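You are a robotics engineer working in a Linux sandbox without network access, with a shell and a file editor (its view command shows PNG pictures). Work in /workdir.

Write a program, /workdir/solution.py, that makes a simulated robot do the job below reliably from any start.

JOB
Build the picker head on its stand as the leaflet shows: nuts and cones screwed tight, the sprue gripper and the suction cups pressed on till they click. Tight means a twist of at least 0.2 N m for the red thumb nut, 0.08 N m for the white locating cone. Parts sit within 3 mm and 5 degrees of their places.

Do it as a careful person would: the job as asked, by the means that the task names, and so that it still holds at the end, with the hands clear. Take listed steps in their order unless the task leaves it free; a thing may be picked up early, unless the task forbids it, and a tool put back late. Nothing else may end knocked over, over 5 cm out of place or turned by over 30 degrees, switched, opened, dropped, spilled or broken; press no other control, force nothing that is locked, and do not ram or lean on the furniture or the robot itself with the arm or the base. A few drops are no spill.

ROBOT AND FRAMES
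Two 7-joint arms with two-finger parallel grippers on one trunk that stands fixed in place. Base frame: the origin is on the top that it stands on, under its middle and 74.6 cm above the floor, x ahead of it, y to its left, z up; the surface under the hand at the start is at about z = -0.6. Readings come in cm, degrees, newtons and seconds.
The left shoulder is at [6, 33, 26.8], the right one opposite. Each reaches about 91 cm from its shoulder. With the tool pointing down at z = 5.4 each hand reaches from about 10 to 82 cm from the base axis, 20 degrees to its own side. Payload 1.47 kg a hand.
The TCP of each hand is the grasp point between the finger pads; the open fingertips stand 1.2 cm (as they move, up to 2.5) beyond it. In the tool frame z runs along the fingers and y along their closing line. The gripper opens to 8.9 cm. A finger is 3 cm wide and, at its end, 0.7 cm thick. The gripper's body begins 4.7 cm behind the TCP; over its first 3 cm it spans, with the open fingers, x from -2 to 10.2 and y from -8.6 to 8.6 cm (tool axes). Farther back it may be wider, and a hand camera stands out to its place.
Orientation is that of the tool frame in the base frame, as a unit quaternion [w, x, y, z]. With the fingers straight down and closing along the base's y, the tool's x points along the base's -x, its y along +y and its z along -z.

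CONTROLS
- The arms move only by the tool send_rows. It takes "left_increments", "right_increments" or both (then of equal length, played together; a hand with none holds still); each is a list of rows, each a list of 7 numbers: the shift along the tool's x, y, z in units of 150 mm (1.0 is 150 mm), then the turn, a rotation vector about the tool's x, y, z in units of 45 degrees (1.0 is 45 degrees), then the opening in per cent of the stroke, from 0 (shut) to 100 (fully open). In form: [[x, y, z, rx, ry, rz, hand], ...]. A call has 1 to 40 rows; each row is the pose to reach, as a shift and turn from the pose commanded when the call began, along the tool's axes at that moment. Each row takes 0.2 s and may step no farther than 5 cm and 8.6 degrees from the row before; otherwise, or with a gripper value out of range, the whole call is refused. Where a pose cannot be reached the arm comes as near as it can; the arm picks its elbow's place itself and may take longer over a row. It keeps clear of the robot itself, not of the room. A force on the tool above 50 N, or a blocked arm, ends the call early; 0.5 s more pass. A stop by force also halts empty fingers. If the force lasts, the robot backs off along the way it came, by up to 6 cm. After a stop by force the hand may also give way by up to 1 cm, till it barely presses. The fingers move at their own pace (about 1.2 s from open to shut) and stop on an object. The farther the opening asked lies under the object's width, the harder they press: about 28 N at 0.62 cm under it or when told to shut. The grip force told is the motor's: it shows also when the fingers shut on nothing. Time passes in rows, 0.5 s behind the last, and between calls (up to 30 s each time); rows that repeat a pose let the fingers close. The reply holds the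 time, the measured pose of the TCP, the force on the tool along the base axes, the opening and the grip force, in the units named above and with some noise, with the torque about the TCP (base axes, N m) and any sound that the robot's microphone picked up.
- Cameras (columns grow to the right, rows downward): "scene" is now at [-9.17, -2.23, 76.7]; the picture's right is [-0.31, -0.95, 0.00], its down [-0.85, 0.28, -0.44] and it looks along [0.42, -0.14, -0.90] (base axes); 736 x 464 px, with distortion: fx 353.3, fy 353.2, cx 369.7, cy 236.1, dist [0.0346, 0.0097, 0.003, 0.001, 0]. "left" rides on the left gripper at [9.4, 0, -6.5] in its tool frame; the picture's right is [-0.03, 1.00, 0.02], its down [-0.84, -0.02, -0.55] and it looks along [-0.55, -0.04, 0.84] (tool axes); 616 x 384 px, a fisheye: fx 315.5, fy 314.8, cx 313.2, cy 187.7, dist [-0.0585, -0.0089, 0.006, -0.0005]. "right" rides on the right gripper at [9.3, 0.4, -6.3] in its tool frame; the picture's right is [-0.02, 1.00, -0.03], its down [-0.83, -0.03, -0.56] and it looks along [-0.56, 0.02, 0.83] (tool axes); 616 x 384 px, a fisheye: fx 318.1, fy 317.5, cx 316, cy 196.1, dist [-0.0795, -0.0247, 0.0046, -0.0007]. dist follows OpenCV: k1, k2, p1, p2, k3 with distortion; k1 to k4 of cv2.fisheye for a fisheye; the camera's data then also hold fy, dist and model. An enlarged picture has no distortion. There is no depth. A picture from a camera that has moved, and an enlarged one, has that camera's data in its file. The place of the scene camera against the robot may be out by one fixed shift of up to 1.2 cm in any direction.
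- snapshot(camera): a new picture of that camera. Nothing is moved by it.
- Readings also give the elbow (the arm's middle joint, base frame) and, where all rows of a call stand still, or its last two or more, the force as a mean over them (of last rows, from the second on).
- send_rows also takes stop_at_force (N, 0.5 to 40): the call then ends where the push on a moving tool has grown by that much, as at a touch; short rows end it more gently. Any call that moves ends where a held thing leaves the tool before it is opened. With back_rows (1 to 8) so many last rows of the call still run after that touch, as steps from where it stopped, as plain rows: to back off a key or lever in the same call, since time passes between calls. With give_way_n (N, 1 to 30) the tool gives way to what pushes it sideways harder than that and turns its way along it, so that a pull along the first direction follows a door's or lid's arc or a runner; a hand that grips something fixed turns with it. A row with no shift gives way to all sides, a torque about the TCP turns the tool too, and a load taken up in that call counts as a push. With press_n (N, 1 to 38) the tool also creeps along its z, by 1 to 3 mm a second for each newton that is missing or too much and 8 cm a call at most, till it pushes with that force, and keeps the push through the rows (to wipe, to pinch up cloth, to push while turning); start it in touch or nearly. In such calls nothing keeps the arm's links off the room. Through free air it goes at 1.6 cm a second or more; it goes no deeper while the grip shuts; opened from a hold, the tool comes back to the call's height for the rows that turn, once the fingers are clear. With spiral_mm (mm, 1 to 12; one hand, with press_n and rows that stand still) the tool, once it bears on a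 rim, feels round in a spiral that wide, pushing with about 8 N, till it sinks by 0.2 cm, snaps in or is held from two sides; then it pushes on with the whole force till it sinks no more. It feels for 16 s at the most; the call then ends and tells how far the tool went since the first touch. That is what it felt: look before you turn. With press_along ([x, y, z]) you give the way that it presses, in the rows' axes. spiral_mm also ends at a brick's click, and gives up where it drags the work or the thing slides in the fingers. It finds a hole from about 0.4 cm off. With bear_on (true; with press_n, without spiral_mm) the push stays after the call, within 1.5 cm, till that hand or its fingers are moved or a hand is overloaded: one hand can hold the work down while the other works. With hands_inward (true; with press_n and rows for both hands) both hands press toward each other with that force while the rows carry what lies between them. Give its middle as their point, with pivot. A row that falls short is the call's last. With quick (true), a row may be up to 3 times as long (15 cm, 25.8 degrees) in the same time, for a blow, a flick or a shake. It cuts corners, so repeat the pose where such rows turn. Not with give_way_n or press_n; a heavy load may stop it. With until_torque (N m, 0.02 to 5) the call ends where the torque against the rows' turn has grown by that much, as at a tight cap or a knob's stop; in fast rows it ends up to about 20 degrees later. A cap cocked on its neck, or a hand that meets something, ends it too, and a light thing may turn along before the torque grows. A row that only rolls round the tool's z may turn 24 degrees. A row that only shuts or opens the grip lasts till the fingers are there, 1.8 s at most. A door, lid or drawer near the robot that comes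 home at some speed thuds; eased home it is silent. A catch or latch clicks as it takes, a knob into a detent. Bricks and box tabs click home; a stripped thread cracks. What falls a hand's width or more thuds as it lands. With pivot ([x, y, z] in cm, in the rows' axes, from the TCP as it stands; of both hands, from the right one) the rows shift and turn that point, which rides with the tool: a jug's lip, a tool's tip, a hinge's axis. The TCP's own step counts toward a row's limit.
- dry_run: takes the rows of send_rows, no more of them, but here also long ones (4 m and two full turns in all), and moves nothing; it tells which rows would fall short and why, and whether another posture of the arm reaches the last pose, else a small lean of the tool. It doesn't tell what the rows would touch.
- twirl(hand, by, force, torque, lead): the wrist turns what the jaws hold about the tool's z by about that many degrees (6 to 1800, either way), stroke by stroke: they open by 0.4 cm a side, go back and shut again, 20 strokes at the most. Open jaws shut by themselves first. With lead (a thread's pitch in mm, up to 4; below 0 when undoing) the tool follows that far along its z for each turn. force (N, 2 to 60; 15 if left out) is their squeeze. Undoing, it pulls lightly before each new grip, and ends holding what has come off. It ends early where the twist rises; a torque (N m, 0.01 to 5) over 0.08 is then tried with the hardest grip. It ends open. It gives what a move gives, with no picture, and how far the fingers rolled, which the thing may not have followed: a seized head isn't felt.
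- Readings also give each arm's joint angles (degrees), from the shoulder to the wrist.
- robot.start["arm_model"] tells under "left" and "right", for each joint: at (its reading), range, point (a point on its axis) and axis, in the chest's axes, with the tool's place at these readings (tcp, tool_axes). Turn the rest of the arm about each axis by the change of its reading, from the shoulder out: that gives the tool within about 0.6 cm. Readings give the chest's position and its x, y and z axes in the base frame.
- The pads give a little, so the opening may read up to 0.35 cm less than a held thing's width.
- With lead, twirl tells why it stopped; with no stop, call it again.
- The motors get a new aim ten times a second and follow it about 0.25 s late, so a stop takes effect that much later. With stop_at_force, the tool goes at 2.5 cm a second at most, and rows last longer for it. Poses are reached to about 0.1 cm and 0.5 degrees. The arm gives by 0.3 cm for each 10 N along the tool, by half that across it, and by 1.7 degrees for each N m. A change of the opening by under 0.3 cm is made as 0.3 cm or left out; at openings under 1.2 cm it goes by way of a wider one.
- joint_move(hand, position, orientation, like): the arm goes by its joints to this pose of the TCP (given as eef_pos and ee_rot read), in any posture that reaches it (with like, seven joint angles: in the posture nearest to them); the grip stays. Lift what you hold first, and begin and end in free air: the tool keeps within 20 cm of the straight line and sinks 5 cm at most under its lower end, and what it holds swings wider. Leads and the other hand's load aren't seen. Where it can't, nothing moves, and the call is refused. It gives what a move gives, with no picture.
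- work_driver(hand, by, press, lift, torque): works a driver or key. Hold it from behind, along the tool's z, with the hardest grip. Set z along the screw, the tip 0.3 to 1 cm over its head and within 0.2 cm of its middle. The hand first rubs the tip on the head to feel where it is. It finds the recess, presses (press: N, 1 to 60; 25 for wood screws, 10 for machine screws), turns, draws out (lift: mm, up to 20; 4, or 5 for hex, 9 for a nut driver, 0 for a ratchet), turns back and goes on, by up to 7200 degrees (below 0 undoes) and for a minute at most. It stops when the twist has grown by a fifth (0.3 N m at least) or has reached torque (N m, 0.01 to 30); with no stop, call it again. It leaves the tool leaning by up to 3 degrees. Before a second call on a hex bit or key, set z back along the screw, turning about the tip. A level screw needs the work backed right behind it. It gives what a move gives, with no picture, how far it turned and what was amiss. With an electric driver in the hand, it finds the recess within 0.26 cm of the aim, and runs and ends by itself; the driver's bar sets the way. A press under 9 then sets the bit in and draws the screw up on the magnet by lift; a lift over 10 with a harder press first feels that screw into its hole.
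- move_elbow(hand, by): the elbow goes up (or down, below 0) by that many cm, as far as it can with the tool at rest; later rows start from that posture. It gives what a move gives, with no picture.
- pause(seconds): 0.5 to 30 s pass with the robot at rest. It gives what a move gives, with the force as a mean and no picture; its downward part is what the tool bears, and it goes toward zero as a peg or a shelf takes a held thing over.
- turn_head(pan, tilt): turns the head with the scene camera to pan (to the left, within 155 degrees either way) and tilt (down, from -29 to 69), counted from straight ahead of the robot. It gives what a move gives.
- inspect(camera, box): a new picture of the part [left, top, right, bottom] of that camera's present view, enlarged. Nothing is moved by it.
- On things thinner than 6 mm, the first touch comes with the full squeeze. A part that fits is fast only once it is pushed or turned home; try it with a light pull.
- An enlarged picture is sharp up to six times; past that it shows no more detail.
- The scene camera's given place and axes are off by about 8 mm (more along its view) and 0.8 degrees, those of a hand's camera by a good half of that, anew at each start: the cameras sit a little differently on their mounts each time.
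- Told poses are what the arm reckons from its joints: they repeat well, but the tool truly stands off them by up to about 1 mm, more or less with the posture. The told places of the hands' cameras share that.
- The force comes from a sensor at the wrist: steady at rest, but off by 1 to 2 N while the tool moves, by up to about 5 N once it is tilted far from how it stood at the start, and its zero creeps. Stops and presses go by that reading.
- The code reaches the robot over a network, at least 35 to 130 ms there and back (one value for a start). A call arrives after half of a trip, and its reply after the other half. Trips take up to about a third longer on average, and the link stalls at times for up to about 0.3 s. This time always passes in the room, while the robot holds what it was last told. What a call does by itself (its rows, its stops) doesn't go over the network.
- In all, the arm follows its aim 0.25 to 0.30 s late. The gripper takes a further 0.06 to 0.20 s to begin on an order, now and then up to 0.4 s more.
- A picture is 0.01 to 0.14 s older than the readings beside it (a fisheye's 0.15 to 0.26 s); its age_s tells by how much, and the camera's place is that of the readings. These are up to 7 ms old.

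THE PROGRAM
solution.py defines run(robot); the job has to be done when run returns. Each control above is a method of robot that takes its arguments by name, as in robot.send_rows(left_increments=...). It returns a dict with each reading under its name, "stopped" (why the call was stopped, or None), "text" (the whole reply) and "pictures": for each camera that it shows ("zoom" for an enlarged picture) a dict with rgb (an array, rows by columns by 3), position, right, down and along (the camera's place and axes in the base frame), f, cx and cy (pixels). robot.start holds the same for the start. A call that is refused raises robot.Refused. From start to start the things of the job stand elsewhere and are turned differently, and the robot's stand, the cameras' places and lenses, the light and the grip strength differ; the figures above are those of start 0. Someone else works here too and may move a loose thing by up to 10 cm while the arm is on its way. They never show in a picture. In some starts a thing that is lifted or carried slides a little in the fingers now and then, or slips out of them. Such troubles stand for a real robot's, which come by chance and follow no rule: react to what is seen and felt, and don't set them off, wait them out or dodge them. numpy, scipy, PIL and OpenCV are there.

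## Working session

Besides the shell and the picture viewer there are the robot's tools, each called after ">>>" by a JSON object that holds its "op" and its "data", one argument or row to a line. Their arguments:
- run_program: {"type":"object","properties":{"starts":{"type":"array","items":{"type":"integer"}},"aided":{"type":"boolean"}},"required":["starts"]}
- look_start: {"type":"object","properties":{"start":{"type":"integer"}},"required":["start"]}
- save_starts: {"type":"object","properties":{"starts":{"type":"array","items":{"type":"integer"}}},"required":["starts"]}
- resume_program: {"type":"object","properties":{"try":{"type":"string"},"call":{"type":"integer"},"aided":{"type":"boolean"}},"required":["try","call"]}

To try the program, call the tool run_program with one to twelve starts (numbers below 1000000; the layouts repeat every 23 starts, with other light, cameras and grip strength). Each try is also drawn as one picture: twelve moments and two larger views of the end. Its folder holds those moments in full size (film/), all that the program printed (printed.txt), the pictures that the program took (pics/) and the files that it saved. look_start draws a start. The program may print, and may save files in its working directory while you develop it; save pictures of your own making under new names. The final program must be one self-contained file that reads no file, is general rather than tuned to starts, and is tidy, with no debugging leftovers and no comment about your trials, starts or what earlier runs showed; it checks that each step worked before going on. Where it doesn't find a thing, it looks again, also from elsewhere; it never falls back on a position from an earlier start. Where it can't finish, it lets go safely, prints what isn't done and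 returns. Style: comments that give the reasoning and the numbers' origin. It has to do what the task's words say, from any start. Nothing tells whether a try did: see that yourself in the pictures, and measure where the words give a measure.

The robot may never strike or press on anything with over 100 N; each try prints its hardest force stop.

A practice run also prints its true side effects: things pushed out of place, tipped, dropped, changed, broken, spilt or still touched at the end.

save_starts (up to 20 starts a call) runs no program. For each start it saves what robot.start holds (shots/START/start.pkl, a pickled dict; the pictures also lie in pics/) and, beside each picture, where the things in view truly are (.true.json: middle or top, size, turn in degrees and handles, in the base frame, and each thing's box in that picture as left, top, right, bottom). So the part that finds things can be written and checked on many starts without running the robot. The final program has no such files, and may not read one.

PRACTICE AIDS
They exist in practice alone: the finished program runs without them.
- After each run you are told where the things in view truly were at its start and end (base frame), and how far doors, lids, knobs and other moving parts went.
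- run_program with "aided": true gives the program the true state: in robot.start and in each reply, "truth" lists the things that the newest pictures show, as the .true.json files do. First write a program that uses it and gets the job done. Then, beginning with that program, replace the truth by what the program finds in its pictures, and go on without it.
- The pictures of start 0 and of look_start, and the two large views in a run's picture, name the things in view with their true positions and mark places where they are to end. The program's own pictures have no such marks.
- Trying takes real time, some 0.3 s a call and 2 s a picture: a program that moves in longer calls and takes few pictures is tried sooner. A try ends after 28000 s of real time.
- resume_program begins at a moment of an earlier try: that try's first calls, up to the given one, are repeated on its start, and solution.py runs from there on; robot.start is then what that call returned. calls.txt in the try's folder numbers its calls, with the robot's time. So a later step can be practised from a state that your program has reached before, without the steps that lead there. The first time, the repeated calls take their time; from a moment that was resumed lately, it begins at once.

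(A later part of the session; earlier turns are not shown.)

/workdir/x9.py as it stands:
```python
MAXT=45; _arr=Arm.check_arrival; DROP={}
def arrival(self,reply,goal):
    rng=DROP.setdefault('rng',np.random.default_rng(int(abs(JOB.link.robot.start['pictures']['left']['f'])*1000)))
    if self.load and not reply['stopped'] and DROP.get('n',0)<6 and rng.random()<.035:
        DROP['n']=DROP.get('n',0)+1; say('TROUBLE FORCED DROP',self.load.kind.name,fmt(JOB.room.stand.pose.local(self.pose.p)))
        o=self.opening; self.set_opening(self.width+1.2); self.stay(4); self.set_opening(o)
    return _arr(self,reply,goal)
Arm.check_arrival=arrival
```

>>> {"op": "run_program", "data": {
  "starts": [12,13,14,15,16,17,18,19,20,21,22]
}}

```text
start 12: the program ran to its end; ended at 2261 s after 1123 calls; force stops 0; side effects: none; picture: runs/025_start12/film.png
truly, at the start (base frame, cm): aluminium rail middle [28.6, 21.9, 0.6], turned -138.0 degrees; aluminium rail middle [24.0, 9.4, 0.6], turned 161.0 degrees; brass cup stem middle [22.3, -4.9, 1.9], turned 165.0 degrees; brass cup stem middle [36.9, -14.3, 1.9], turned 97.0 degrees; brass cup stem middle [47.2, -47.4, 1.9], turned 35.0 degrees; brass cup stem middle [39.4, -21.0, 1.9], turned -135.0 degrees; red thumb nut middle [13.4, -8.7, 0.4], turned 141.0 degrees; white locating cone middle [8.8, -13.8, 0.6], turned 174.0 degrees; red thumb nut middle [32.2, -45.5, 0.4], turned 160.0 degrees; white locating cone middle [33.7, -58.4, 0.6], turned -172.0 degrees; blue suction cup middle [35.8, -10.5, 0.8], turned 110.0 degrees; blue suction cup middle [22.4, -34.8, 0.8], turned -178.0 degrees; blue suction cup middle [43.9, -11.6, 0.8], turned 80.0 degrees; blue suction cup middle [19.9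, -23.9, 0.8], turned 178.0 degrees; sprue gripper middle [16.9, 20.5, 0.6], turned -145.0 degrees; stem rack middle [41.8, -44.1, 1.6], turned -94.0 degrees
truly, at the end (base frame, cm): aluminium rail middle [23.6, -20.8, 5.0], turned -89.0 degrees; aluminium rail middle [33.3, -20.7, 5.0], turned 91.0 degrees; brass cup stem middle [33.4, -28.1, 5.9], turned 2.0 degrees; brass cup stem middle [23.4, -13.4, 5.9], turned 67.0 degrees; brass cup stem middle [33.1, -13.2, 5.9], turned -71.0 degrees; brass cup stem middle [23.7, -28.2, 5.9], turned -92.0 degrees; red thumb nut middle [23.6, -20.8, 6.8], turned -97.0 degrees; white locating cone middle [28.5, -25.1, 7.3], turned -61.0 degrees; red thumb nut middle [33.3, -20.6, 6.8], turned -53.0 degrees; white locating cone middle [28.4, -16.3, 7.3], turned 4.0 degrees; blue suction cup middle [33.1, -13.2, 8.6], turned -41.0 degrees; blue suction cup middle [23.4, -13.4, 8.6], turned -164.0 degrees; blue suction cup middle [23.7, -28.2, 8.6], turned -71.0 degrees; blue suction cup middle [33.4, -28.1, 8.6], turned 11.0 degrees; sprue gripper middle [28.4, -20.7, 6.6], turned -89.0 degrees; orange paper sensor middle [24.6, 85.7, 1.3], turned -81.0 degrees
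Trying again: the thumb nut left the fingers.
Trying again: the thumb nut left the fingers.
The picker head is built.

start 13: the program ran to its end; ended at 1872 s after 950 calls; force stops 0; side effects: none; picture: runs/025_start13/film.png
truly, at the start (base frame, cm): aluminium rail middle [13.7, 1.3, 0.5], turned -94.0 degrees; aluminium rail middle [28.3, 2.1, 0.5], turned 147.0 degrees; brass cup stem middle [43.1, -15.7, 1.9], turned 12.0 degrees; brass cup stem middle [32.0, -29.3, 1.9], turned -101.0 degrees; brass cup stem middle [27.1, -46.5, 1.9], turned -35.0 degrees; brass cup stem middle [43.5, -42.3, 1.9], turned 153.0 degrees; red thumb nut middle [34.6, -26.0, 0.3], turned -156.0 degrees; white locating cone middle [24.3, -28.1, 0.5], turned 127.0 degrees; red thumb nut middle [21.0, -8.6, 0.3], turned -72.0 degrees; white locating cone middle [32.8, -5.7, 0.5], turned 145.0 degrees; blue suction cup middle [38.5, 13.3, 0.8], turned 135.0 degrees; blue suction cup middle [12.2, -21.3, 0.8], turned 158.0 degrees; blue suction cup middle [29.4, -34.8, 0.8], turned -27.0 degrees; blue suction cup middle [43.9, -10.9, 0.8], turned -84.0 degrees; sprue gripper middle [42.1, -4.5, 0.5], turned 92.0 degrees; leaflet middle [60.7, -15.1, 13.9], turned -89.0 degrees
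truly, at the end (base frame, cm): aluminium rail middle [23.3, -16.4, 5.1], turned 86.0 degrees; aluminium rail middle [33.2, -17.0, 5.1], turned 87.0 degrees; brass cup stem middle [32.8, -24.6, 6.1], turned -109.0 degrees; brass cup stem middle [22.8, -24.0, 6.1], turned 49.0 degrees; brass cup stem middle [23.8, -8.8, 6.1], turned 65.0 degrees; brass cup stem middle [33.7, -9.4, 6.1], turned -163.0 degrees; red thumb nut middle [33.3, -17.0, 7.0], turned -83.0 degrees; white locating cone middle [28.0, -21.3, 7.5], turned -119.0 degrees; red thumb nut middle [23.3, -16.4, 7.0], turned -48.0 degrees; white locating cone middle [28.6, -12.2, 7.5], turned 133.0 degrees; blue suction cup middle [32.8, -24.6, 8.9], turned 0.0 degrees; blue suction cup middle [23.8, -8.8, 8.9], turned 22.0 degrees; blue suction cup middle [22.8, -24.0, 8.9], turned 108.0 degrees; blue suction cup middle [33.7, -9.4, 8.9], turned 38.0 degrees; sprue gripper middle [28.3, -16.7, 6.8], turned 86.0 degrees
Trying again: there is no clear way for the right arm.
The picker head is built.

start 14: the program ran to its end; ended at 2179 s after 1055 calls; force stops 0; side effects: none; picture: runs/025_start14/film.png
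truly, at the start (base frame, cm): aluminium rail middle [17.0, 17.9, 0.1], turned -23.0 degrees; aluminium rail middle [34.2, -9.7, 0.1], turned -173.0 degrees; brass cup stem middle [13.4, -21.6, 1.3], turned 52.0 degrees; brass cup stem middle [21.5, -58.0, 1.3], turned 39.0 degrees; brass cup stem middle [34.7, -18.0, 1.3], turned -9.0 degrees; brass cup stem middle [31.9, -53.2, 1.3], turned 13.0 degrees; red thumb nut middle [17.9, -19.8, -0.1], turned 148.0 degrees; white locating cone middle [43.7, -1.1, 0.1], turned 35.0 degrees; red thumb nut middle [12.2, -1.8, -0.1], turned -145.0 degrees; white locating cone middle [21.2, -2.2, 0.1], turned 60.0 degrees; blue suction cup middle [35.9, -33.0, 0.3], turned 138.0 degrees; blue suction cup middle [16.1, -41.9, 0.3], turned 122.0 degrees; blue suction cup middle [17.4, -10.5, 0.3], turned 109.0 degrees; blue suction cup middle [28.0, -67.4, 0.3], turned -153.0 degrees; sprue gripper middle [27.4, -58.6, 0.1], turned 167.0 degrees; leaflet middle [55.3, -30.5, 12.4], turned -93.0 degrees
truly, at the end (base frame, cm): aluminium rail middle [20.6, -27.2, 4.2], turned -93.0 degrees; aluminium rail middle [29.5, -27.6, 4.2], turned -92.0 degrees; brass cup stem middle [29.8, -20.7, 5.1], turned -128.0 degrees; brass cup stem middle [21.0, -20.4, 5.1], turned 53.0 degrees; brass cup stem middle [20.4, -34.1, 5.1], turned -125.0 degrees; brass cup stem middle [29.3, -34.4, 5.1], turned 149.0 degrees; red thumb nut middle [29.6, -27.6, 5.9], turned -45.0 degrees; white locating cone middle [24.9, -31.5, 6.3], turned 46.0 degrees; red thumb nut middle [20.6, -27.3, 5.9], turned 155.0 degrees; white locating cone middle [25.3, -23.4, 6.3], turned -1.0 degrees; blue suction cup middle [29.8, -20.7, 7.6], turned -12.0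 degrees; blue suction cup middle [21.0, -20.4, 7.6], turned -73.0 degrees; blue suction cup middle [20.4, -34.1, 7.6], turned -41.0 degrees; blue suction cup middle [29.3, -34.4, 7.6], turned 26.0 degrees; sprue gripper middle [25.1, -27.4, 5.7], turned -92.0 degrees; orange paper sensor middle [27.1, 79.1, 0.8], turned -84.0 degrees
The picker head is built.

start 15: the program ran to its end; ended at 2331 s after 1200 calls; force stops 0; side effects: none; picture: runs/025_start15/film.png
truly, at the start (base frame, cm): aluminium rail middle [34.0, -6.3, 0.6], turned 98.0 degrees; aluminium rail middle [35.9, 21.4, 0.6], turned 8.0 degrees; brass cup stem middle [38.4, -17.3, 2.0], turned 162.0 degrees; brass cup stem middle [27.5, -25.2, 2.0], turned -25.0 degrees; brass cup stem middle [28.6, -32.6, 2.0], turned -114.0 degrees; brass cup stem middle [19.4, -40.4, 2.0], turned -50.0 degrees; red thumb nut middle [13.6, -52.9, 0.4], turned 111.0 degrees; white locating cone middle [40.5, 12.1, 0.6], turned 3.0 degrees; red thumb nut middle [15.2, -13.9, 0.4], turned 134.0 degrees; white locating cone middle [15.5, -3.1, 0.6], turned -48.0 degrees; blue suction cup middle [2.4, -23.5, 0.9], turned 62.0 degrees; blue suction cup middle [6.8, 20.8, 0.9], turned -124.0 degrees; blue suction cup middle [15.2, -22.2, 0.9], turned 155.0 degrees; blue suction cup middle [34.3, -22.2, 0.9], turned 49.0 degrees; sprue gripper middle [53.0, -49.4, 0.6], turned 112.0 degrees; leaflet middle [57.0, -7.9, 13.9], turned -92.0 degrees
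truly, at the end (base frame, cm): aluminium rail middle [30.1, -16.9, 5.2], turned 89.0 degrees; aluminium rail middle [19.9, -16.7, 5.2], turned -91.0 degrees; brass cup stem middle [29.8, -24.7, 6.2], turned 11.0 degrees; brass cup stem middle [30.2, -9.1, 6.2], turned -110.0 degrees; brass cup stem middle [20.2, -8.9, 6.2], turned 69.0 degrees; red thumb nut middle [19.9, -16.7, 7.1], turned -118.0 degrees; white locating cone middle [25.1, -12.1, 7.7], turned 39.0 degrees; red thumb nut middle [30.0, -16.9, 7.1], turned -168.0 degrees; white locating cone middle [24.9, -21.4, 7.7], turned -175.0 degrees; blue suction cup middle [20.2, -8.9, 9.1], turned -5.0 degrees; blue suction cup middle [30.2, -9.1, 9.1], turned -137.0 degrees; blue suction cup middle [29.8, -24.7, 9.1], turned 34.0 degrees; blue suction cup middle [19.8, -24.4, 9.1], turned -27.0 degrees; sprue gripper middle [25.0, -16.8, 6.9], turned 90.0 degrees; orange paper sensor middle [25.3, 89.8, 1.3], turned -83.0 degrees
Trying again: the cup stem left the fingers.
Trying again: the suction cup left the fingers.
Trying again: the suction cup needs another grip.
The picker head is built.

start 16: the program ran to its end; ended at 1908 s after 924 calls; force stops 0; side effects: none; picture: runs/025_start16/film.png
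truly, at the start (base frame, cm): aluminium rail middle [33.7, 7.1, 0.5], turned -120.0 degrees; aluminium rail middle [52.6, 12.1, 0.5], turned 127.0 degrees; brass cup stem middle [16.5, -38.8, 1.8], turned -71.0 degrees; brass cup stem middle [31.5, -37.2, 1.8], turned 89.0 degrees; brass cup stem middle [40.9, -19.1, 1.8], turned -65.0 degrees; brass cup stem middle [27.6, -37.0, 1.8], turned -119.0 degrees; red thumb nut middle [14.0, 17.7, 0.3], turned -9.0 degrees; white locating cone middle [33.9, -28.4, 0.5], turned -6.0 degrees; red thumb nut middle [23.5, 21.6, 0.3], turned 177.0 degrees; white locating cone middle [6.9, 10.1, 0.5], turned -31.0 degrees; blue suction cup middle [26.7, -30.8, 0.7], turned -118.0 degrees; blue suction cup middle [33.1, -4.9, 0.7], turned -174.0 degrees; blue suction cup middle [25.4, -49.8, 0.7], turned 167.0 degrees; blue suction cup middle [19.6, -32.4, 0.7], turned -53.0 degrees; sprue gripper middle [40.7, -13.3, 0.5], turned -17.0 degrees; stem rack middle [38.7, -39.7, 0.9], turned -79.0 degrees
truly, at the end (base frame, cm): aluminium rail middle [33.7, -14.1, 4.6], turned -89.0 degrees; aluminium rail middle [24.6, -14.3, 4.6], turned 91.0 degrees; brass cup stem middle [24.5, -7.4, 5.5], turned -98.0 degrees; brass cup stem middle [24.7, -21.3, 5.5], turned 139.0 degrees; brass cup stem middle [33.8, -21.1, 5.5], turned 158.0 degrees; brass cup stem middle [33.5, -7.2, 5.5], turned -58.0 degrees; red thumb nut middle [33.6, -14.1, 6.3], turned 149.0 degrees; white locating cone middle [29.2, -18.3, 6.8], turned 16.0 degrees; red thumb nut middle [24.6, -14.3, 6.3], turned 46.0 degrees; white locating cone middle [29.1, -10.1, 6.8], turned 32.0 degrees; blue suction cup middle [33.8, -21.1, 8.0], turned 152.0 degrees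; blue suction cup middle [24.5, -7.4, 8.0], turned 21.0 degrees; blue suction cup middle [33.5, -7.2, 8.0], turned 92.0 degrees; blue suction cup middle [24.7, -21.3, 8.0], turned 5.0 degrees; sprue gripper middle [29.1, -14.2, 6.1], turned -89.0 degrees; orange paper sensor middle [25.3, 92.2, 1.2], turned -81.0 degrees
The picker head is built.

start 17: the program ran to its end; ended at 2073 s after 1042 calls; force stops 0; side effects: none; picture: runs/025_start17/film.png
truly, at the start (base frame, cm): aluminium rail middle [20.0, 9.8, 0.9], turned -88.0 degrees; aluminium rail middle [36.6, 4.4, 0.9], turned 73.0 degrees; brass cup stem middle [51.2, -47.1, 2.2], turned -116.0 degrees; brass cup stem middle [16.0, -23.4, 2.2], turned -46.0 degrees; brass cup stem middle [29.5, -48.8, 2.2], turned -9.0 degrees; brass cup stem middle [29.5, -29.8, 2.2], turned 8.0 degrees; red thumb nut middle [21.6, -16.7, 0.7], turned 46.0 degrees; white locating cone middle [35.3, -22.3, 0.9], turned 5.0 degrees; red thumb nut middle [39.7, -12.9, 0.7], turned 62.0 degrees; white locating cone middle [60.8, 11.6, 0.9], turned 29.0 degrees; blue suction cup middle [36.8, -26.3, 1.1], turned 146.0 degrees; blue suction cup middle [17.9, -39.6, 1.1], turned -129.0 degrees; blue suction cup middle [27.7, -3.5, 1.1], turned 160.0 degrees; blue suction cup middle [33.2, -42.1, 1.1], turned 118.0 degrees; sprue gripper middle [17.8, -32.3, 0.9], turned -118.0 degrees; leaflet middle [57.6, -18.9, 12.9], turned -84.0 degrees
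truly, at the end (base frame, cm): aluminium rail middle [25.7, -15.4, 5.1], turned -85.0 degrees; aluminium rail middle [34.8, -14.8, 5.1], turned 94.0 degrees; brass cup stem middle [26.2, -22.5, 6.0], turned 94.0 degrees; brass cup stem middle [25.2, -8.4, 6.0], turned -164.0 degrees; brass cup stem middle [34.3, -7.7, 6.0], turned 37.0 degrees; brass cup stem middle [35.3, -21.8, 6.0], turned -113.0 degrees; red thumb nut middle [25.7, -15.4, 6.8], turned -139.0 degrees; white locating cone middle [30.6, -19.3, 7.3], turned -145.0 degrees; red thumb nut middle [34.8, -14.8, 6.8], turned 58.0 degrees; white locating cone middle [29.9, -10.9, 7.3], turned 91.0 degrees; blue suction cup middle [34.3, -7.7, 8.6], turned 101.0 degrees; blue suction cup middle [25.2, -8.4, 8.6], turned -179.0 degrees; blue suction cup middle [35.3, -21.8, 8.6], turned -156.0 degrees; blue suction cup middle [26.2, -22.5, 8.6], turned -33.0 degrees; sprue gripper middle [30.3, -15.1, 6.7], turned -86.0 degrees; orange paper sensor middle [20.4, 91.0, 1.9], turned -78.0 degrees
Trying again: the cup stem left the fingers.
The picker head is built.

start 18: the program ran to its end; ended at 1827 s after 941 calls; force stops 0; side effects: none; picture: runs/025_start18/film.png
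truly, at the start (base frame, cm): aluminium rail middle [34.8, -6.8, 0.0], turned 100.0 degrees; aluminium rail middle [47.3, 18.4, 0.0], turned 76.0 degrees; brass cup stem middle [30.6, -59.9, 1.2], turned 2.0 degrees; brass cup stem middle [35.3, -29.8, 1.2], turned 17.0 degrees; brass cup stem middle [12.4, -23.0, 1.2], turned 140.0 degrees; brass cup stem middle [36.6, -21.9, 1.2], turned 149.0 degrees; red thumb nut middle [20.7, -50.9, -0.2], turned 40.0 degrees; white locating cone middle [24.0, 2.8, 0.0], turned -129.0 degrees; red thumb nut middle [25.2, -9.8, -0.2], turned -29.0 degrees; white locating cone middle [42.7, -13.2, 0.0], turned -124.0 degrees; blue suction cup middle [16.9, -37.6, 0.2], turned 48.0 degrees; blue suction cup middle [46.1, -0.6, 0.2], turned -67.0 degrees; blue suction cup middle [33.9, -52.2, 0.2], turned -3.0 degrees; blue suction cup middle [20.5, -31.8, 0.2], turned -43.0 degrees; sprue gripper middle [7.4, 11.8, 0.0], turned 152.0 degrees; leaflet middle [59.4, -28.1, 13.0], turned -89.0 degrees
truly, at the end (base frame, cm): aluminium rail middle [23.2, -19.1, 4.1], turned 90.0 degrees; aluminium rail middle [32.0, -19.1, 4.1], turned 90.0 degrees; brass cup stem middle [32.0, -12.3, 4.9], turned 60.0 degrees; brass cup stem middle [32.0, -26.0, 4.9], turned -150.0 degrees; brass cup stem middle [23.2, -12.2, 4.9], turned 34.0 degrees; red thumb nut middle [23.1, -19.1, 5.7], turned -19.0 degrees; white locating cone middle [27.6, -23.1, 6.2], turned 134.0 degrees; red thumb nut middle [32.0, -19.1, 5.7], turned 60.0 degrees; white locating cone middle [27.6, -15.0, 6.2], turned 33.0 degrees; blue suction cup middle [23.2, -12.2, 7.4], turned 18.0 degrees; blue suction cup middle [32.0, -26.0, 7.4], turned -21.0 degrees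; blue suction cup middle [32.0, -12.3, 7.4], turned 42.0 degrees; blue suction cup middle [23.1, -25.9, 7.4], turned 3.0 degrees; sprue gripper middle [27.6, -19.1, 5.5], turned 90.0 degrees; orange paper sensor middle [25.7, 87.4, 0.9], turned -82.0 degrees
Trying again: the fingers did not get the sprue gripper.
The picker head is built.

start 19: the program ran to its end; ended at 6118 s after 3505 calls; force stops 0; side effects: ph cup2 on the floor; picture: runs/025_start19/film.png
truly, at the start (base frame, cm): aluminium rail middle [27.0, -2.4, 0.5], turned -98.0 degrees; aluminium rail middle [37.1, 4.4, 0.5], turned -67.0 degrees; brass cup stem middle [25.9, -52.7, 1.9], turned -117.0 degrees; brass cup stem middle [21.1, -39.6, 1.9], turned -2.0 degrees; brass cup stem middle [27.6, -44.0, 1.9], turned -78.0 degrees; brass cup stem middle [35.1, -32.2, 1.9], turned -34.0 degrees; red thumb nut middle [36.5, -12.4, 0.3], turned -137.0 degrees; white locating cone middle [13.3, 4.1, 0.5], turned -24.0 degrees; red thumb nut middle [19.4, -1.2, 0.3], turned 79.0 degrees; white locating cone middle [17.2, -19.3, 0.5], turned 117.0 degrees; blue suction cup middle [10.3, -43.9, 0.7], turned -122.0 degrees; blue suction cup middle [37.8, -17.0, 0.7], turned 145.0 degrees; blue suction cup middle [40.2, -35.0, 0.7], turned -55.0 degrees; blue suction cup middle [47.4, -53.8, 0.7], turned -103.0 degrees; sprue gripper middle [18.3, -54.3, 0.5], turned -70.0 degrees; leaflet middle [55.7, -23.5, 12.9], turned -95.0 degrees
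truly, at the end (base frame, cm): aluminium rail middle [32.4, -25.0, 5.0], turned -94.0 degrees; aluminium rail middle [22.5, -24.3, 5.0], turned -94.0 degrees; brass cup stem middle [31.8, -32.5, 5.9], turned 17.0 degrees; brass cup stem middle [23.1, -16.8, 5.9], turned 50.0 degrees; brass cup stem middle [22.0, -31.9, 5.9], turned 179.0 degrees; brass cup stem middle [32.9, -17.4, 5.9], turned -153.0 degrees; red thumb nut middle [22.6, -24.3, 6.8], turned -31.0 degrees; white locating cone middle [27.2, -29.2, 7.3], turned 106.0 degrees; red thumb nut middle [32.4, -25.0, 6.8], turned 52.0 degrees; white locating cone middle [27.8, -20.2, 7.3], turned -55.0 degrees; blue suction cup middle [32.9, -17.4, 8.7], turned 26.0 degrees; blue suction cup middle [22.0, -31.9, 8.7], turned 41.0 degrees; blue suction cup middle [-97.9, -89.9, -73.3], turned -7.0 degrees; blue suction cup middle [31.8, -32.5, 8.7], turned 77.0 degrees; sprue gripper middle [27.5, -24.7, 6.6], turned 86.0 degrees; orange paper sensor middle [32.8, 81.7, 1.3], turned -86.0 degrees
Trying again: the fingers did not get the locating cone.
Trying again: the cup stem left the fingers.
Trying again: the cup stem left the fingers.
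Trying again: the cup stem left the fingers.
Trying again: the suction cup left the fingers.
Trying again: no part that is needed can be taken.
Trying again: no part that is needed can be taken.
Trying again: no part that is needed can be taken.
Trying again: no part that is needed can be taken.
Trying again: no part that is needed can be taken.
Trying again: no part that is needed can be taken.
Trying again: no part that is needed can be taken.
Trying again: no part that is needed can be taken.
Trying again: no part that is needed can be taken.
Trying again: no part that is needed can be taken.
Trying again: no part that is needed can be taken.
Trying again: no part that is needed can be taken.
Trying again: no part that is needed can be taken.
Trying again: no part that is needed can be taken.
Trying again: no part that is needed can be taken.
Giving up: no suction cup could be mounted. Not mounted: suction cup.

start 20: the program ran to its end; ended at 3578 s after 1866 calls; force stops 0; side effects: none; picture: runs/025_start20/film.png
truly, at the start (base frame, cm): aluminium rail middle [25.3, 1.7, 0.9], turned 173.0 degrees; aluminium rail middle [38.8, -21.7, 0.9], turned 94.0 degrees; brass cup stem middle [19.4, -32.6, 2.2], turned -110.0 degrees; brass cup stem middle [26.1, -46.3, 2.2], turned -125.0 degrees; brass cup stem middle [20.3, -45.8, 2.2], turned -169.0 degrees; brass cup stem middle [51.0, -62.6, 2.2], turned -84.0 degrees; red thumb nut middle [28.9, -43.2, 0.7], turned -45.0 degrees; white locating cone middle [10.8, -22.2, 0.9], turned 56.0 degrees; red thumb nut middle [16.9, -28.9, 0.7], turned -92.0 degrees; white locating cone middle [30.9, -63.5, 0.9], turned 120.0 degrees; blue suction cup middle [43.5, -21.1, 1.1], turned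 -115.0 degrees; blue suction cup middle [19.3, -61.2, 1.1], turned -78.0 degrees; blue suction cup middle [45.0, -66.0, 1.1], turned -109.0 degrees; blue suction cup middle [13.2, -15.0, 1.1], turned 35.0 degrees; sprue gripper middle [34.4, -6.8, 0.9], turned 96.0 degrees; stem rack middle [35.4, -59.2, 1.3], turned -38.0 degrees
truly, at the end (base frame, cm): aluminium rail middle [32.7, -33.1, 5.0], turned -91.0 degrees; aluminium rail middle [23.8, -32.8, 5.0], turned 88.0 degrees; brass cup stem middle [19.4, -32.6, 2.2], turned -110.0 degrees; brass cup stem middle [32.5, -39.9, 5.8], turned 114.0 degrees; brass cup stem middle [20.3, -45.8, 2.2], turned -169.0 degrees; brass cup stem middle [51.0, -62.6, 2.2], turned -84.0 degrees; red thumb nut middle [23.8, -32.8, 6.6], turned 91.0 degrees; white locating cone middle [28.2, -37.0, 7.1], turned 45.0 degrees; red thumb nut middle [32.7, -33.0, 6.6], turned -151.0 degrees; white locating cone middle [28.4, -28.9, 7.1], turned -109.0 degrees; blue suction cup middle [43.5, -21.1, 1.1], turned -115.0 degrees; blue suction cup middle [19.3, -61.2, 1.1], turned -78.0 degrees; blue suction cup middle [45.0, -66.0, 1.1], turned -109.0 degrees; blue suction cup middle [13.2, -15.0, 1.1], turned 35.0 degrees; sprue gripper middle [28.3, -32.9, 6.5], turned 89.0 degrees; orange paper sensor middle [28.6, 73.6, 1.7], turned -83.0 degrees
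Trying again: the cup stem's seat is out of reach.
Trying again: the cup stem's seat is out of reach.
Trying again: the cup stem's seat is out of reach.
Trying again: the cup stem's seat is out of reach.
Trying again: the cup stem's seat is out of reach.
Trying again: the cup stem's seat is out of reach.
Trying again: the cup stem's seat is out of reach.
Trying again: the cup stem's seat is out of reach.
Trying again: the cup stem's seat is out of reach.
Trying again: the cup stem's seat is out of reach.
Trying again: the cup stem's seat is out of reach.
Trying again: the cup stem's seat is out of reach.
Trying again: the cup stem's seat is out of reach.
Trying again: the cup stem's seat is out of reach.
Trying again: the cup stem's seat is out of reach.
Trying again: the cup stem's seat is out of reach.
Trying again: the cup stem's seat is out of reach.
Trying again: the cup stem's seat is out of reach.
Trying again: the cup stem's seat is out of reach.
Trying again: the cup stem's seat is out of reach.
Trying again: the cup stem's seat is out of reach.
Trying again: the cup stem's seat is out of reach.
Trying again: the cup stem's seat is out of reach.
Trying again: the cup stem's seat is out of reach.
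Trying again: the cup stem's seat is out of reach.
Trying again: the cup stem's seat is out of reach.
Trying again: the cup stem's seat is out of reach.
Trying again: the cup stem's seat is out of reach.
Trying again: the cup stem's seat is out of reach.
Trying again: the cup stem's seat is out of reach.
Giving up: no cup stem could be mounted. Not mounted: cup stem, cup stem, cup stem, suction cup, suction cup, suction cup, suction cup.

start 21: the program ran to its end; ended at 2464 s after 1281 calls; force stops 0; side effects: none; picture: runs/025_start21/film.png
truly, at the start (base frame, cm): aluminium rail middle [5.2, 16.1, 0.2], turned 176.0 degrees; aluminium rail middle [30.0, 12.8, 0.2], turned 176.0 degrees; brass cup stem middle [24.4, -53.6, 1.5], turned -38.0 degrees; brass cup stem middle [30.5, -45.6, 1.5], turned -120.0 degrees; brass cup stem middle [8.2, -24.2, 1.5], turned 98.0 degrees; brass cup stem middle [20.8, -37.9, 1.5], turned 46.0 degrees; red thumb nut middle [38.0, -26.1, 0.0], turned -59.0 degrees; white locating cone middle [10.7, -11.8, 0.2], turned 121.0 degrees; red thumb nut middle [31.4, -5.6, 0.0], turned -155.0 degrees; white locating cone middle [22.3, -28.1, 0.2], turned -176.0 degrees; blue suction cup middle [21.9, -4.7, 0.5], turned 90.0 degrees; blue suction cup middle [14.1, -43.1, 0.5], turned 136.0 degrees; blue suction cup middle [25.9, -36.1, 0.5], turned 141.0 degrees; blue suction cup middle [40.6, -14.0, 0.5], turned 73.0 degrees; sprue gripper middle [44.8, 13.4, 0.2], turned 170.0 degrees; leaflet middle [53.8, -23.9, 11.9], turned -95.0 degrees
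truly, at the end (base frame, cm): aluminium rail middle [21.9, -17.3, 4.5], turned -92.0 degrees; aluminium rail middle [31.3, -17.5, 4.5], turned 88.0 degrees; brass cup stem middle [31.1, -24.7, 5.4], turned -143.0 degrees; brass cup stem middle [31.4, -10.3, 5.4], turned -47.0 degrees; brass cup stem middle [21.8, -24.4, 5.4], turned 84.0 degrees; brass cup stem middle [22.1, -10.1, 5.4], turned -171.0 degrees; red thumb nut middle [22.0, -17.2, 6.2], turned -27.0 degrees; white locating cone middle [26.7, -13.1, 6.7], turned -101.0 degrees; red thumb nut middle [31.3, -17.5, 6.2], turned 119.0 degrees; white locating cone middle [26.5, -21.6, 6.7], turned 72.0 degrees; blue suction cup middle [31.1, -24.7, 8.0], turned 165.0 degrees; blue suction cup middle [22.1, -10.1, 8.0], turned -93.0 degrees; blue suction cup middle [21.8, -24.4, 8.0], turned -83.0 degrees; blue suction cup middle [31.4, -10.3, 8.0], turned 23.0 degrees; sprue gripper middle [26.6, -17.4, 6.1], turned 88.0 degrees; orange paper sensor middle [27.5, 89.1, 1.1], turned -84.0 degrees
Trying again: the cup stem left the fingers.
Trying again: the cup stem left the fingers.
Trying again: the cup stem does not go onto its seat.
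Trying again: the right arm was held up.
The picker head is built.

start 22: the program ran to its end; ended at 14358 s after 5894 calls; force stops 0; side effects: none; picture: runs/025_start22/film.png
truly, at the start (base frame, cm): aluminium rail middle [30.1, -0.9, 0.1], turned -76.0 degrees; aluminium rail middle [22.6, -0.6, 0.1], turned -96.0 degrees; brass cup stem middle [10.0, -46.4, 1.4], turned -149.0 degrees; brass cup stem middle [29.8, -66.3, 1.4], turned -153.0 degrees; brass cup stem middle [27.5, -44.1, 1.4], turned -77.0 degrees; brass cup stem middle [18.8, -43.3, 1.4], turned -71.0 degrees; red thumb nut middle [50.8, 6.7, -0.1], turned 128.0 degrees; white locating cone middle [13.0, -25.6, 0.1], turned 16.0 degrees; red thumb nut middle [30.6, -51.6, -0.1], turned -99.0 degrees; white locating cone middle [41.6, -19.9, 0.1], turned -39.0 degrees; blue suction cup middle [46.7, -51.6, 0.3], turned -103.0 degrees; blue suction cup middle [21.8, -40.2, 0.3], turned 179.0 degrees; blue suction cup middle [45.7, -10.4, 0.3], turned 134.0 degrees; blue suction cup middle [30.1, -33.9, 0.3], turned 58.0 degrees; sprue gripper middle [37.9, -32.6, 0.1], turned 134.0 degrees; leaflet middle [60.7, -25.3, 13.3], turned -92.0 degrees
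truly, at the end (base frame, cm): aluminium rail middle [32.8, -23.0, 4.4], turned -94.0 degrees; aluminium rail middle [23.4, -22.5, 4.4], turned -93.0 degrees; brass cup stem middle [10.0, -46.4, 1.4], turned -149.0 degrees; brass cup stem middle [29.8, -66.3, 1.4], turned -153.0 degrees; brass cup stem middle [27.5, -44.1, 1.4], turned -77.0 degrees; brass cup stem middle [18.8, -43.3, 1.4], turned -71.0 degrees; red thumb nut middle [32.8, -23.0, 6.2], turned -104.0 degrees; white locating cone middle [12.6, -26.7, 0.1], turned -88.0 degrees; red thumb nut middle [23.4, -22.5, 6.2], turned -135.0 degrees; white locating cone middle [27.8, -27.1, 6.7], turned -136.0 degrees; blue suction cup middle [46.7, -51.6, 0.3], turned -103.0 degrees; blue suction cup middle [21.8, -40.2, 0.3], turned 179.0 degrees; blue suction cup middle [45.7, -10.4, 0.3], turned 134.0 degrees; blue suction cup middle [30.1, -33.9, 0.3], turned 58.0 degrees; sprue gripper middle [37.9, -32.6, 0.1], turned 134.0 degrees; orange paper sensor middle [32.3, 83.7, 0.9], turned -85.0 degrees
Trying again: no part that is needed can be taken.
Trying again: no part that is needed can be taken.
Trying again: no part that is needed can be taken.
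Trying again: no part that is needed can be taken.
Trying again: no part that is needed can be taken.
Trying again: no part that is needed can be taken.
Trying again: no part that is needed can be taken.
Trying again: no part that is needed can be taken.
Trying again: no part that is needed can be taken.
Trying again: no part that is needed can be taken.
Trying again: no part that is needed can be taken.
Trying again: no part that is needed can be taken.
Trying again: no part that is needed can be taken.
Trying again: no part that is needed can be taken.
Trying again: no part that is needed can be taken.
Trying again: no part that is needed can be taken.
Trying again: no part that is needed can be taken.
Trying again: no part that is needed can be taken.
Trying again: no part that is needed can be taken.
Trying again: no part that is needed can be taken.
Trying again: no part that is needed can be taken.
Trying again: no part that is needed can be taken.
Trying again: no part that is needed can be taken.
Trying again: no part that is needed can be taken.
Trying again: no part that is needed can be taken.
Trying again: no part that is needed can be taken.
Trying again: no part that is needed can be taken.
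Trying again: no part that is needed can be taken.
Trying again: no part that is needed can be taken.
Trying again: no part that is needed can be taken.
Trying again: no part that is needed can be taken.
Trying again: no part that is needed can be taken.
Trying again: no part that is needed can be taken.
Giving up: no locating cone could be mounted. Not mounted: locating cone, sprue gripper, cup stem, cup stem, cup stem, cup stem, suction cup, suction cup, suction cup, suction cup.
```

```bash
cd /workdir
wc -l mock.py harness.py main.py rdbg.py x9.py; cat harness.py main.py rdbg.py
```

```text
   90 mock.py
   75 harness.py
   34 main.py
   29 rdbg.py
    8 x9.py
  236 total
import pickle,time,traceback,sys,functools,os
OUT=os.getcwd()
LOG=open('log.txt','w'); REC=open('rec.pkl','wb'); DEPTH=[0]; NCALL=[0]; CPU=[time.process_time()]
np.set_printoptions(precision=2,suppress=True,linewidth=200)
def say(*a): print(' '*DEPTH[0]+' '.join(map(str,a)),file=LOG,flush=True)
def fmt(x):
    if isinstance(x,Part): return f'{x.kind.name.split()[-1]}@{fmt(x.middle)}/{x.lean:.0f}'
    if isinstance(x,Body): return f'body@{fmt(x.pose.p)}y{heading(x.pose.R[:,0]):.1f}k{x.scale:.3f}'
    if isinstance(x,Reach): return f'{x.arm.name[0].upper()}{fmt(x.pose)}o{x.opening:.1f}c{x.cost:.1f}'
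    if isinstance(x,Pose): return f'{fmt(x.p)}y{wrap(heading(x.R[:,1])-90):.0f}p{np.degrees(np.arcsin(np.clip(x.R[2,0],-1,1))):.0f}'
    if isinstance(x,Grip): return f'G({x.yaw:.0f},{x.pitch:.0f},{x.aside})'
    if isinstance(x,Arm): return x.name[0].upper()
    if isinstance(x,View): return 'view'
    if isinstance(x,Kind): return x.name
    if isinstance(x,np.ndarray): return '['+' '.join(f'{v:.2f}' if len(x)<7 else f'{v:.0f}' for v in x.ravel()[:9])+']'
    if isinstance(x,(list,tuple)): return '('+' '.join(map(fmt,x[:16]))+')' if not (x and isinstance(x[0],View)) else f'{len(x)}views'
    if isinstance(x,(float,np.floating)): return f'{x:.2f}'
    return str(x)[:60]
def record(control,a,r): pickle.dump((control,a,{**r,'pictures':{k:{**p,'rgb':cv2.imencode('.png',np.asarray(p['rgb'],np.uint8),[cv2.IMWRITE_PNG_COMPRESSION,1])[1]} for k,p in r.get('pictures',{}).items()}}),REC); REC.flush()
_call=Link.__call__
def _logged(self,control,**a):
    cpu=time.process_time()-CPU[0]
    h=a.get('hand') or a.get('camera') or ('left' if 'left_increments' in a else 'right' if 'right_increments' in a else '')
    opt={k:v for k,v in a.items() if k not in('hand','camera','left_increments','right_increments','position','orientation','like')}
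    try: r=_call(self,control,**a)
    except Trouble as e:
        pickle.dump((control,a,str(e)),REC); REC.flush(); say('. REFUSED',control,h,a.get('position'),str(e)[:200]); CPU[0]=time.process_time(); raise
    NCALL[0]+=1
    record(control,a,r)
    t=[l for l in r['text'].split('\n') if not l.startswith(('left_','right_','chest','head','time','stopped','stops so','left joints','right joints','every row'))]
    line=[f'. {NCALL[0]}',r.get('time',''),f'cpu{cpu:.0f}' if cpu>1.5 else '',control.replace('send_rows','rows'),h[:1].upper(),len(a.get(h+'_increments',[])) or '',opt or '']
    if control in('send_rows','joint_move','twirl'): line+=[fmt(np.array(r[h+'_eef_pos'])),'F',r[h+'_contact_force'],'w',r[h+'_gripper_width'],r[h+'_grasp_force']]
    if control in('joint_move','twirl'): line+=[fmt(np.array(r[h+'_joint angles']))]
    if control=='joint_move' and abs(np.array(r[h+'_joint angles'])-a['like']).max()>5: line+=['UNLIKE',fmt(np.array(a['like']))]
    if r['stopped']: line+=['STOP:',r['stopped'].split('; the commanded')[0]]
    if control not in('snapshot','inspect'): line+=[t or '']
    if control!='pause' or t or cpu>1.5: say(*[x for x in line if x!=''])
    CPU[0]=time.process_time()
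    return r
Link.__call__=_logged
def trace(cls,*names,enter=True,nargs=9):
    for name in names:
        f=getattr(cls,name,None) if cls else globals().get(name)
        if f is None: continue
        def make(f,name):
            @functools.wraps(f)
            def g(*a,**k):
                args=' '.join(fmt(x) for x in a[bool(cls):][:nargs] if not callable(x) or isinstance(x,Pose))
                if enter: say('>',name,args)
                DEPTH[0]+=1
                try: r=f(*a,**k)
                except Trouble as e:
                    DEPTH[0]-=1
                    if not getattr(e,'said',0):
                        say('!',name,'TROUBLE',e); e.said=1
                        if 'JOB' in globals() and not os.path.exists(f'{OUT}/t{NCALL[0]}.gz'): JOB.args=a[1:]; dump_state(JOB,f'{OUT}/t{NCALL[0]}.gz')
                    raise
                DEPTH[0]-=1
                if r is not None or not enter: say('<',name,'' if enter else args,'=',fmt(r))
                return r
            return g
        if cls: setattr(cls,name,make(f,name))
        else: globals()[name]=make(f,name)
def _named(): return {k:v for k,v in globals().items() if isinstance(v,(Kind,Shape)) and k.isupper() or isinstance(v,type) and v.__module__==Pose.__module__}
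def dump_state(job,path):
    N={id(v):k for k,v in _named().items()}; N[id(job.link.robot)]='ROBOT'
    class P(pickle.Pickler):
        def persistent_id(s,o): return N.get(id(o))
    import gzip
    with gzip.open(path,'wb',1) as f: P(f).dump(job)
def load_state(path,robot=None):
    class U(pickle.Unpickler):
        def persistent_load(s,k): return robot if k=='ROBOT' else globals()[k]
    import gzip
    return U(gzip.open(path)).load()
trace(Hands,'look_along_bench','survey','approach','go_to_any',nargs=1)
trace(Job,'calibrate','feel_plate','update_map','locate','pick','measure_load','put_down','move_aside','clear_the_stand','insert','screw_tight','press_home','inspect_seat','make_ready','recover','seek_near','nudge')
trace(Planner,'direct','moving','nudging',enter=False)
trace(Planner,'route',enter=False,nargs=1)
trace(None,'find_stand','find_leaflet','find_bench','adjust_cameras',enter=False,nargs=0)
_fit=fit_body; FITS=open('fits.pkl','wb')
def fit_body(views,body,*a,**k):
    r=_fit(views,body,*a,**k); who=sys._getframe(1).f_code.co_name
    if len(views)==1: v=views[0]; pickle.dump(dict(n=NCALL[0],who=who,kind=getattr(body,'kind',None) and body.kind.name,R=r[0].pose.R,p=r[0].pose.p,k=r[0].scale,share=r[1],cam=(v.camera.fix.R,v.camera.fix.p,v.camera.white,v.camera.bench),stand=JOB.room.stand and (JOB.room.stand.pose.R,JOB.room.stand.pose.p),level=JOB.room.level),FITS); FITS.flush()
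    if len(views)==1: say('~',who,fmt(r[0]),'moved',fmt(r[0].middle-body.middle),fmt(turn_vector(r[0].pose.R@body.pose.R.T)),'share',fmt(r[1]))
    return r
_map=Room.map_parts
def _m(self,*a): r=_map(self,*a); say('MAP',fmt(self.loose),'rack',fmt(self.rack),'level',fmt(self.level),'unsure',fmt(r)); return r
Room.map_parts=_m
_fill=Job.fill
def _f(self,seat,*a):
    say('=== FILL',len(self.room.built),fmt(seat),'call',NCALL[0]); dump_state(self,f'{OUT}/f{len(self.room.built)}.gz'); return _fill(self,seat,*a)
Job.fill=_f
class Enough(BaseException): pass
_recover=Job.recover; TROUBLES=[]; MAXT=16
def _r(self,t):
    TROUBLES.append(t)
    if len(TROUBLES)>MAXT: raise Enough
    return _recover(self,t)
Job.recover=_r
_init=Job.__init__
def _i(self,robot): globals()['JOB']=self; _init(self,robot)
Job.__init__=_i
_run=run
def run(robot):
    record('start',{},robot.start)
    try: _run(robot)
    except Enough: print('too many troubles')
    except Exception: say(traceback.format_exc()); print('EXC',traceback.format_exc()[-700:])
"""exec this: real (unmocked) code + st, records, decode, zoom, wide_views, readings, why, fmt"""
__name__='__main__'
import sys,os,glob,copy; ARGS=sys.argv[1:]; sys.argv[1:]=[]
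os.environ['OMP_NUM_THREADS']=os.environ['OPENBLAS_NUM_THREADS']='1'
exec(open('/workdir/dev.py').read()); os.makedirs('/workdir/tmp/mock/98',exist_ok=True); os.chdir('/workdir/tmp/mock/98')
exec(compile(open('/workdir/harness.py').read(),'/workdir/harness.py','exec')); os.chdir('/workdir')
exec(open('/workdir/dbg.py').read())
def records(run):
    f=open(run+'/rec.pkl','rb')
    while True:
        try: yield pickle.load(f)
        except EOFError: return
def decode(r): return {**r,'pictures':{k:{**p,'rgb':cv2.imdecode(p['rgb'],-1)} for k,p in r['pictures'].items()}}
def zooms(j,run,Ns):
    n=-1;rd={};out=[];keep=j.link.readings
    for c,a,r in records('/workdir/runs/'+run):
        if isinstance(r,str): continue
        n+=1; rd={**rd,**r}
        if n in Ns and c in('inspect','snapshot'):
            j.link.readings=rd; v=j.view(list(decode(r)['pictures'].values())[0],j.arms[a['camera']=='right'].camera); v.truth=r.get('truth'); v.n=n; v.rd={k:x for k,x in rd.items() if k!='pictures'}; out.append(v)
        if n>=max(Ns): break
    j.link.readings=keep; return out
def first_fill(run): return int([l for l in open(f'/workdir/runs/{run}/log.txt') if l.startswith('=== FILL')][0].split()[-1])
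NAMES={'rail':RAIL,'nut':NUT,'cone':CONE,'gripper':SPRUE,'stem':STEM,'cup':CUP}
_st=st
def st(run,name):
    j=_st(run,name)
    for a in j.arms: a.camera.bench=[*a.camera.bench,-1.05][:3]
    j.room.doubted=getattr(j.room,'doubted',[]); j.room.caution=getattr(j.room,'caution',1.0); return j
```

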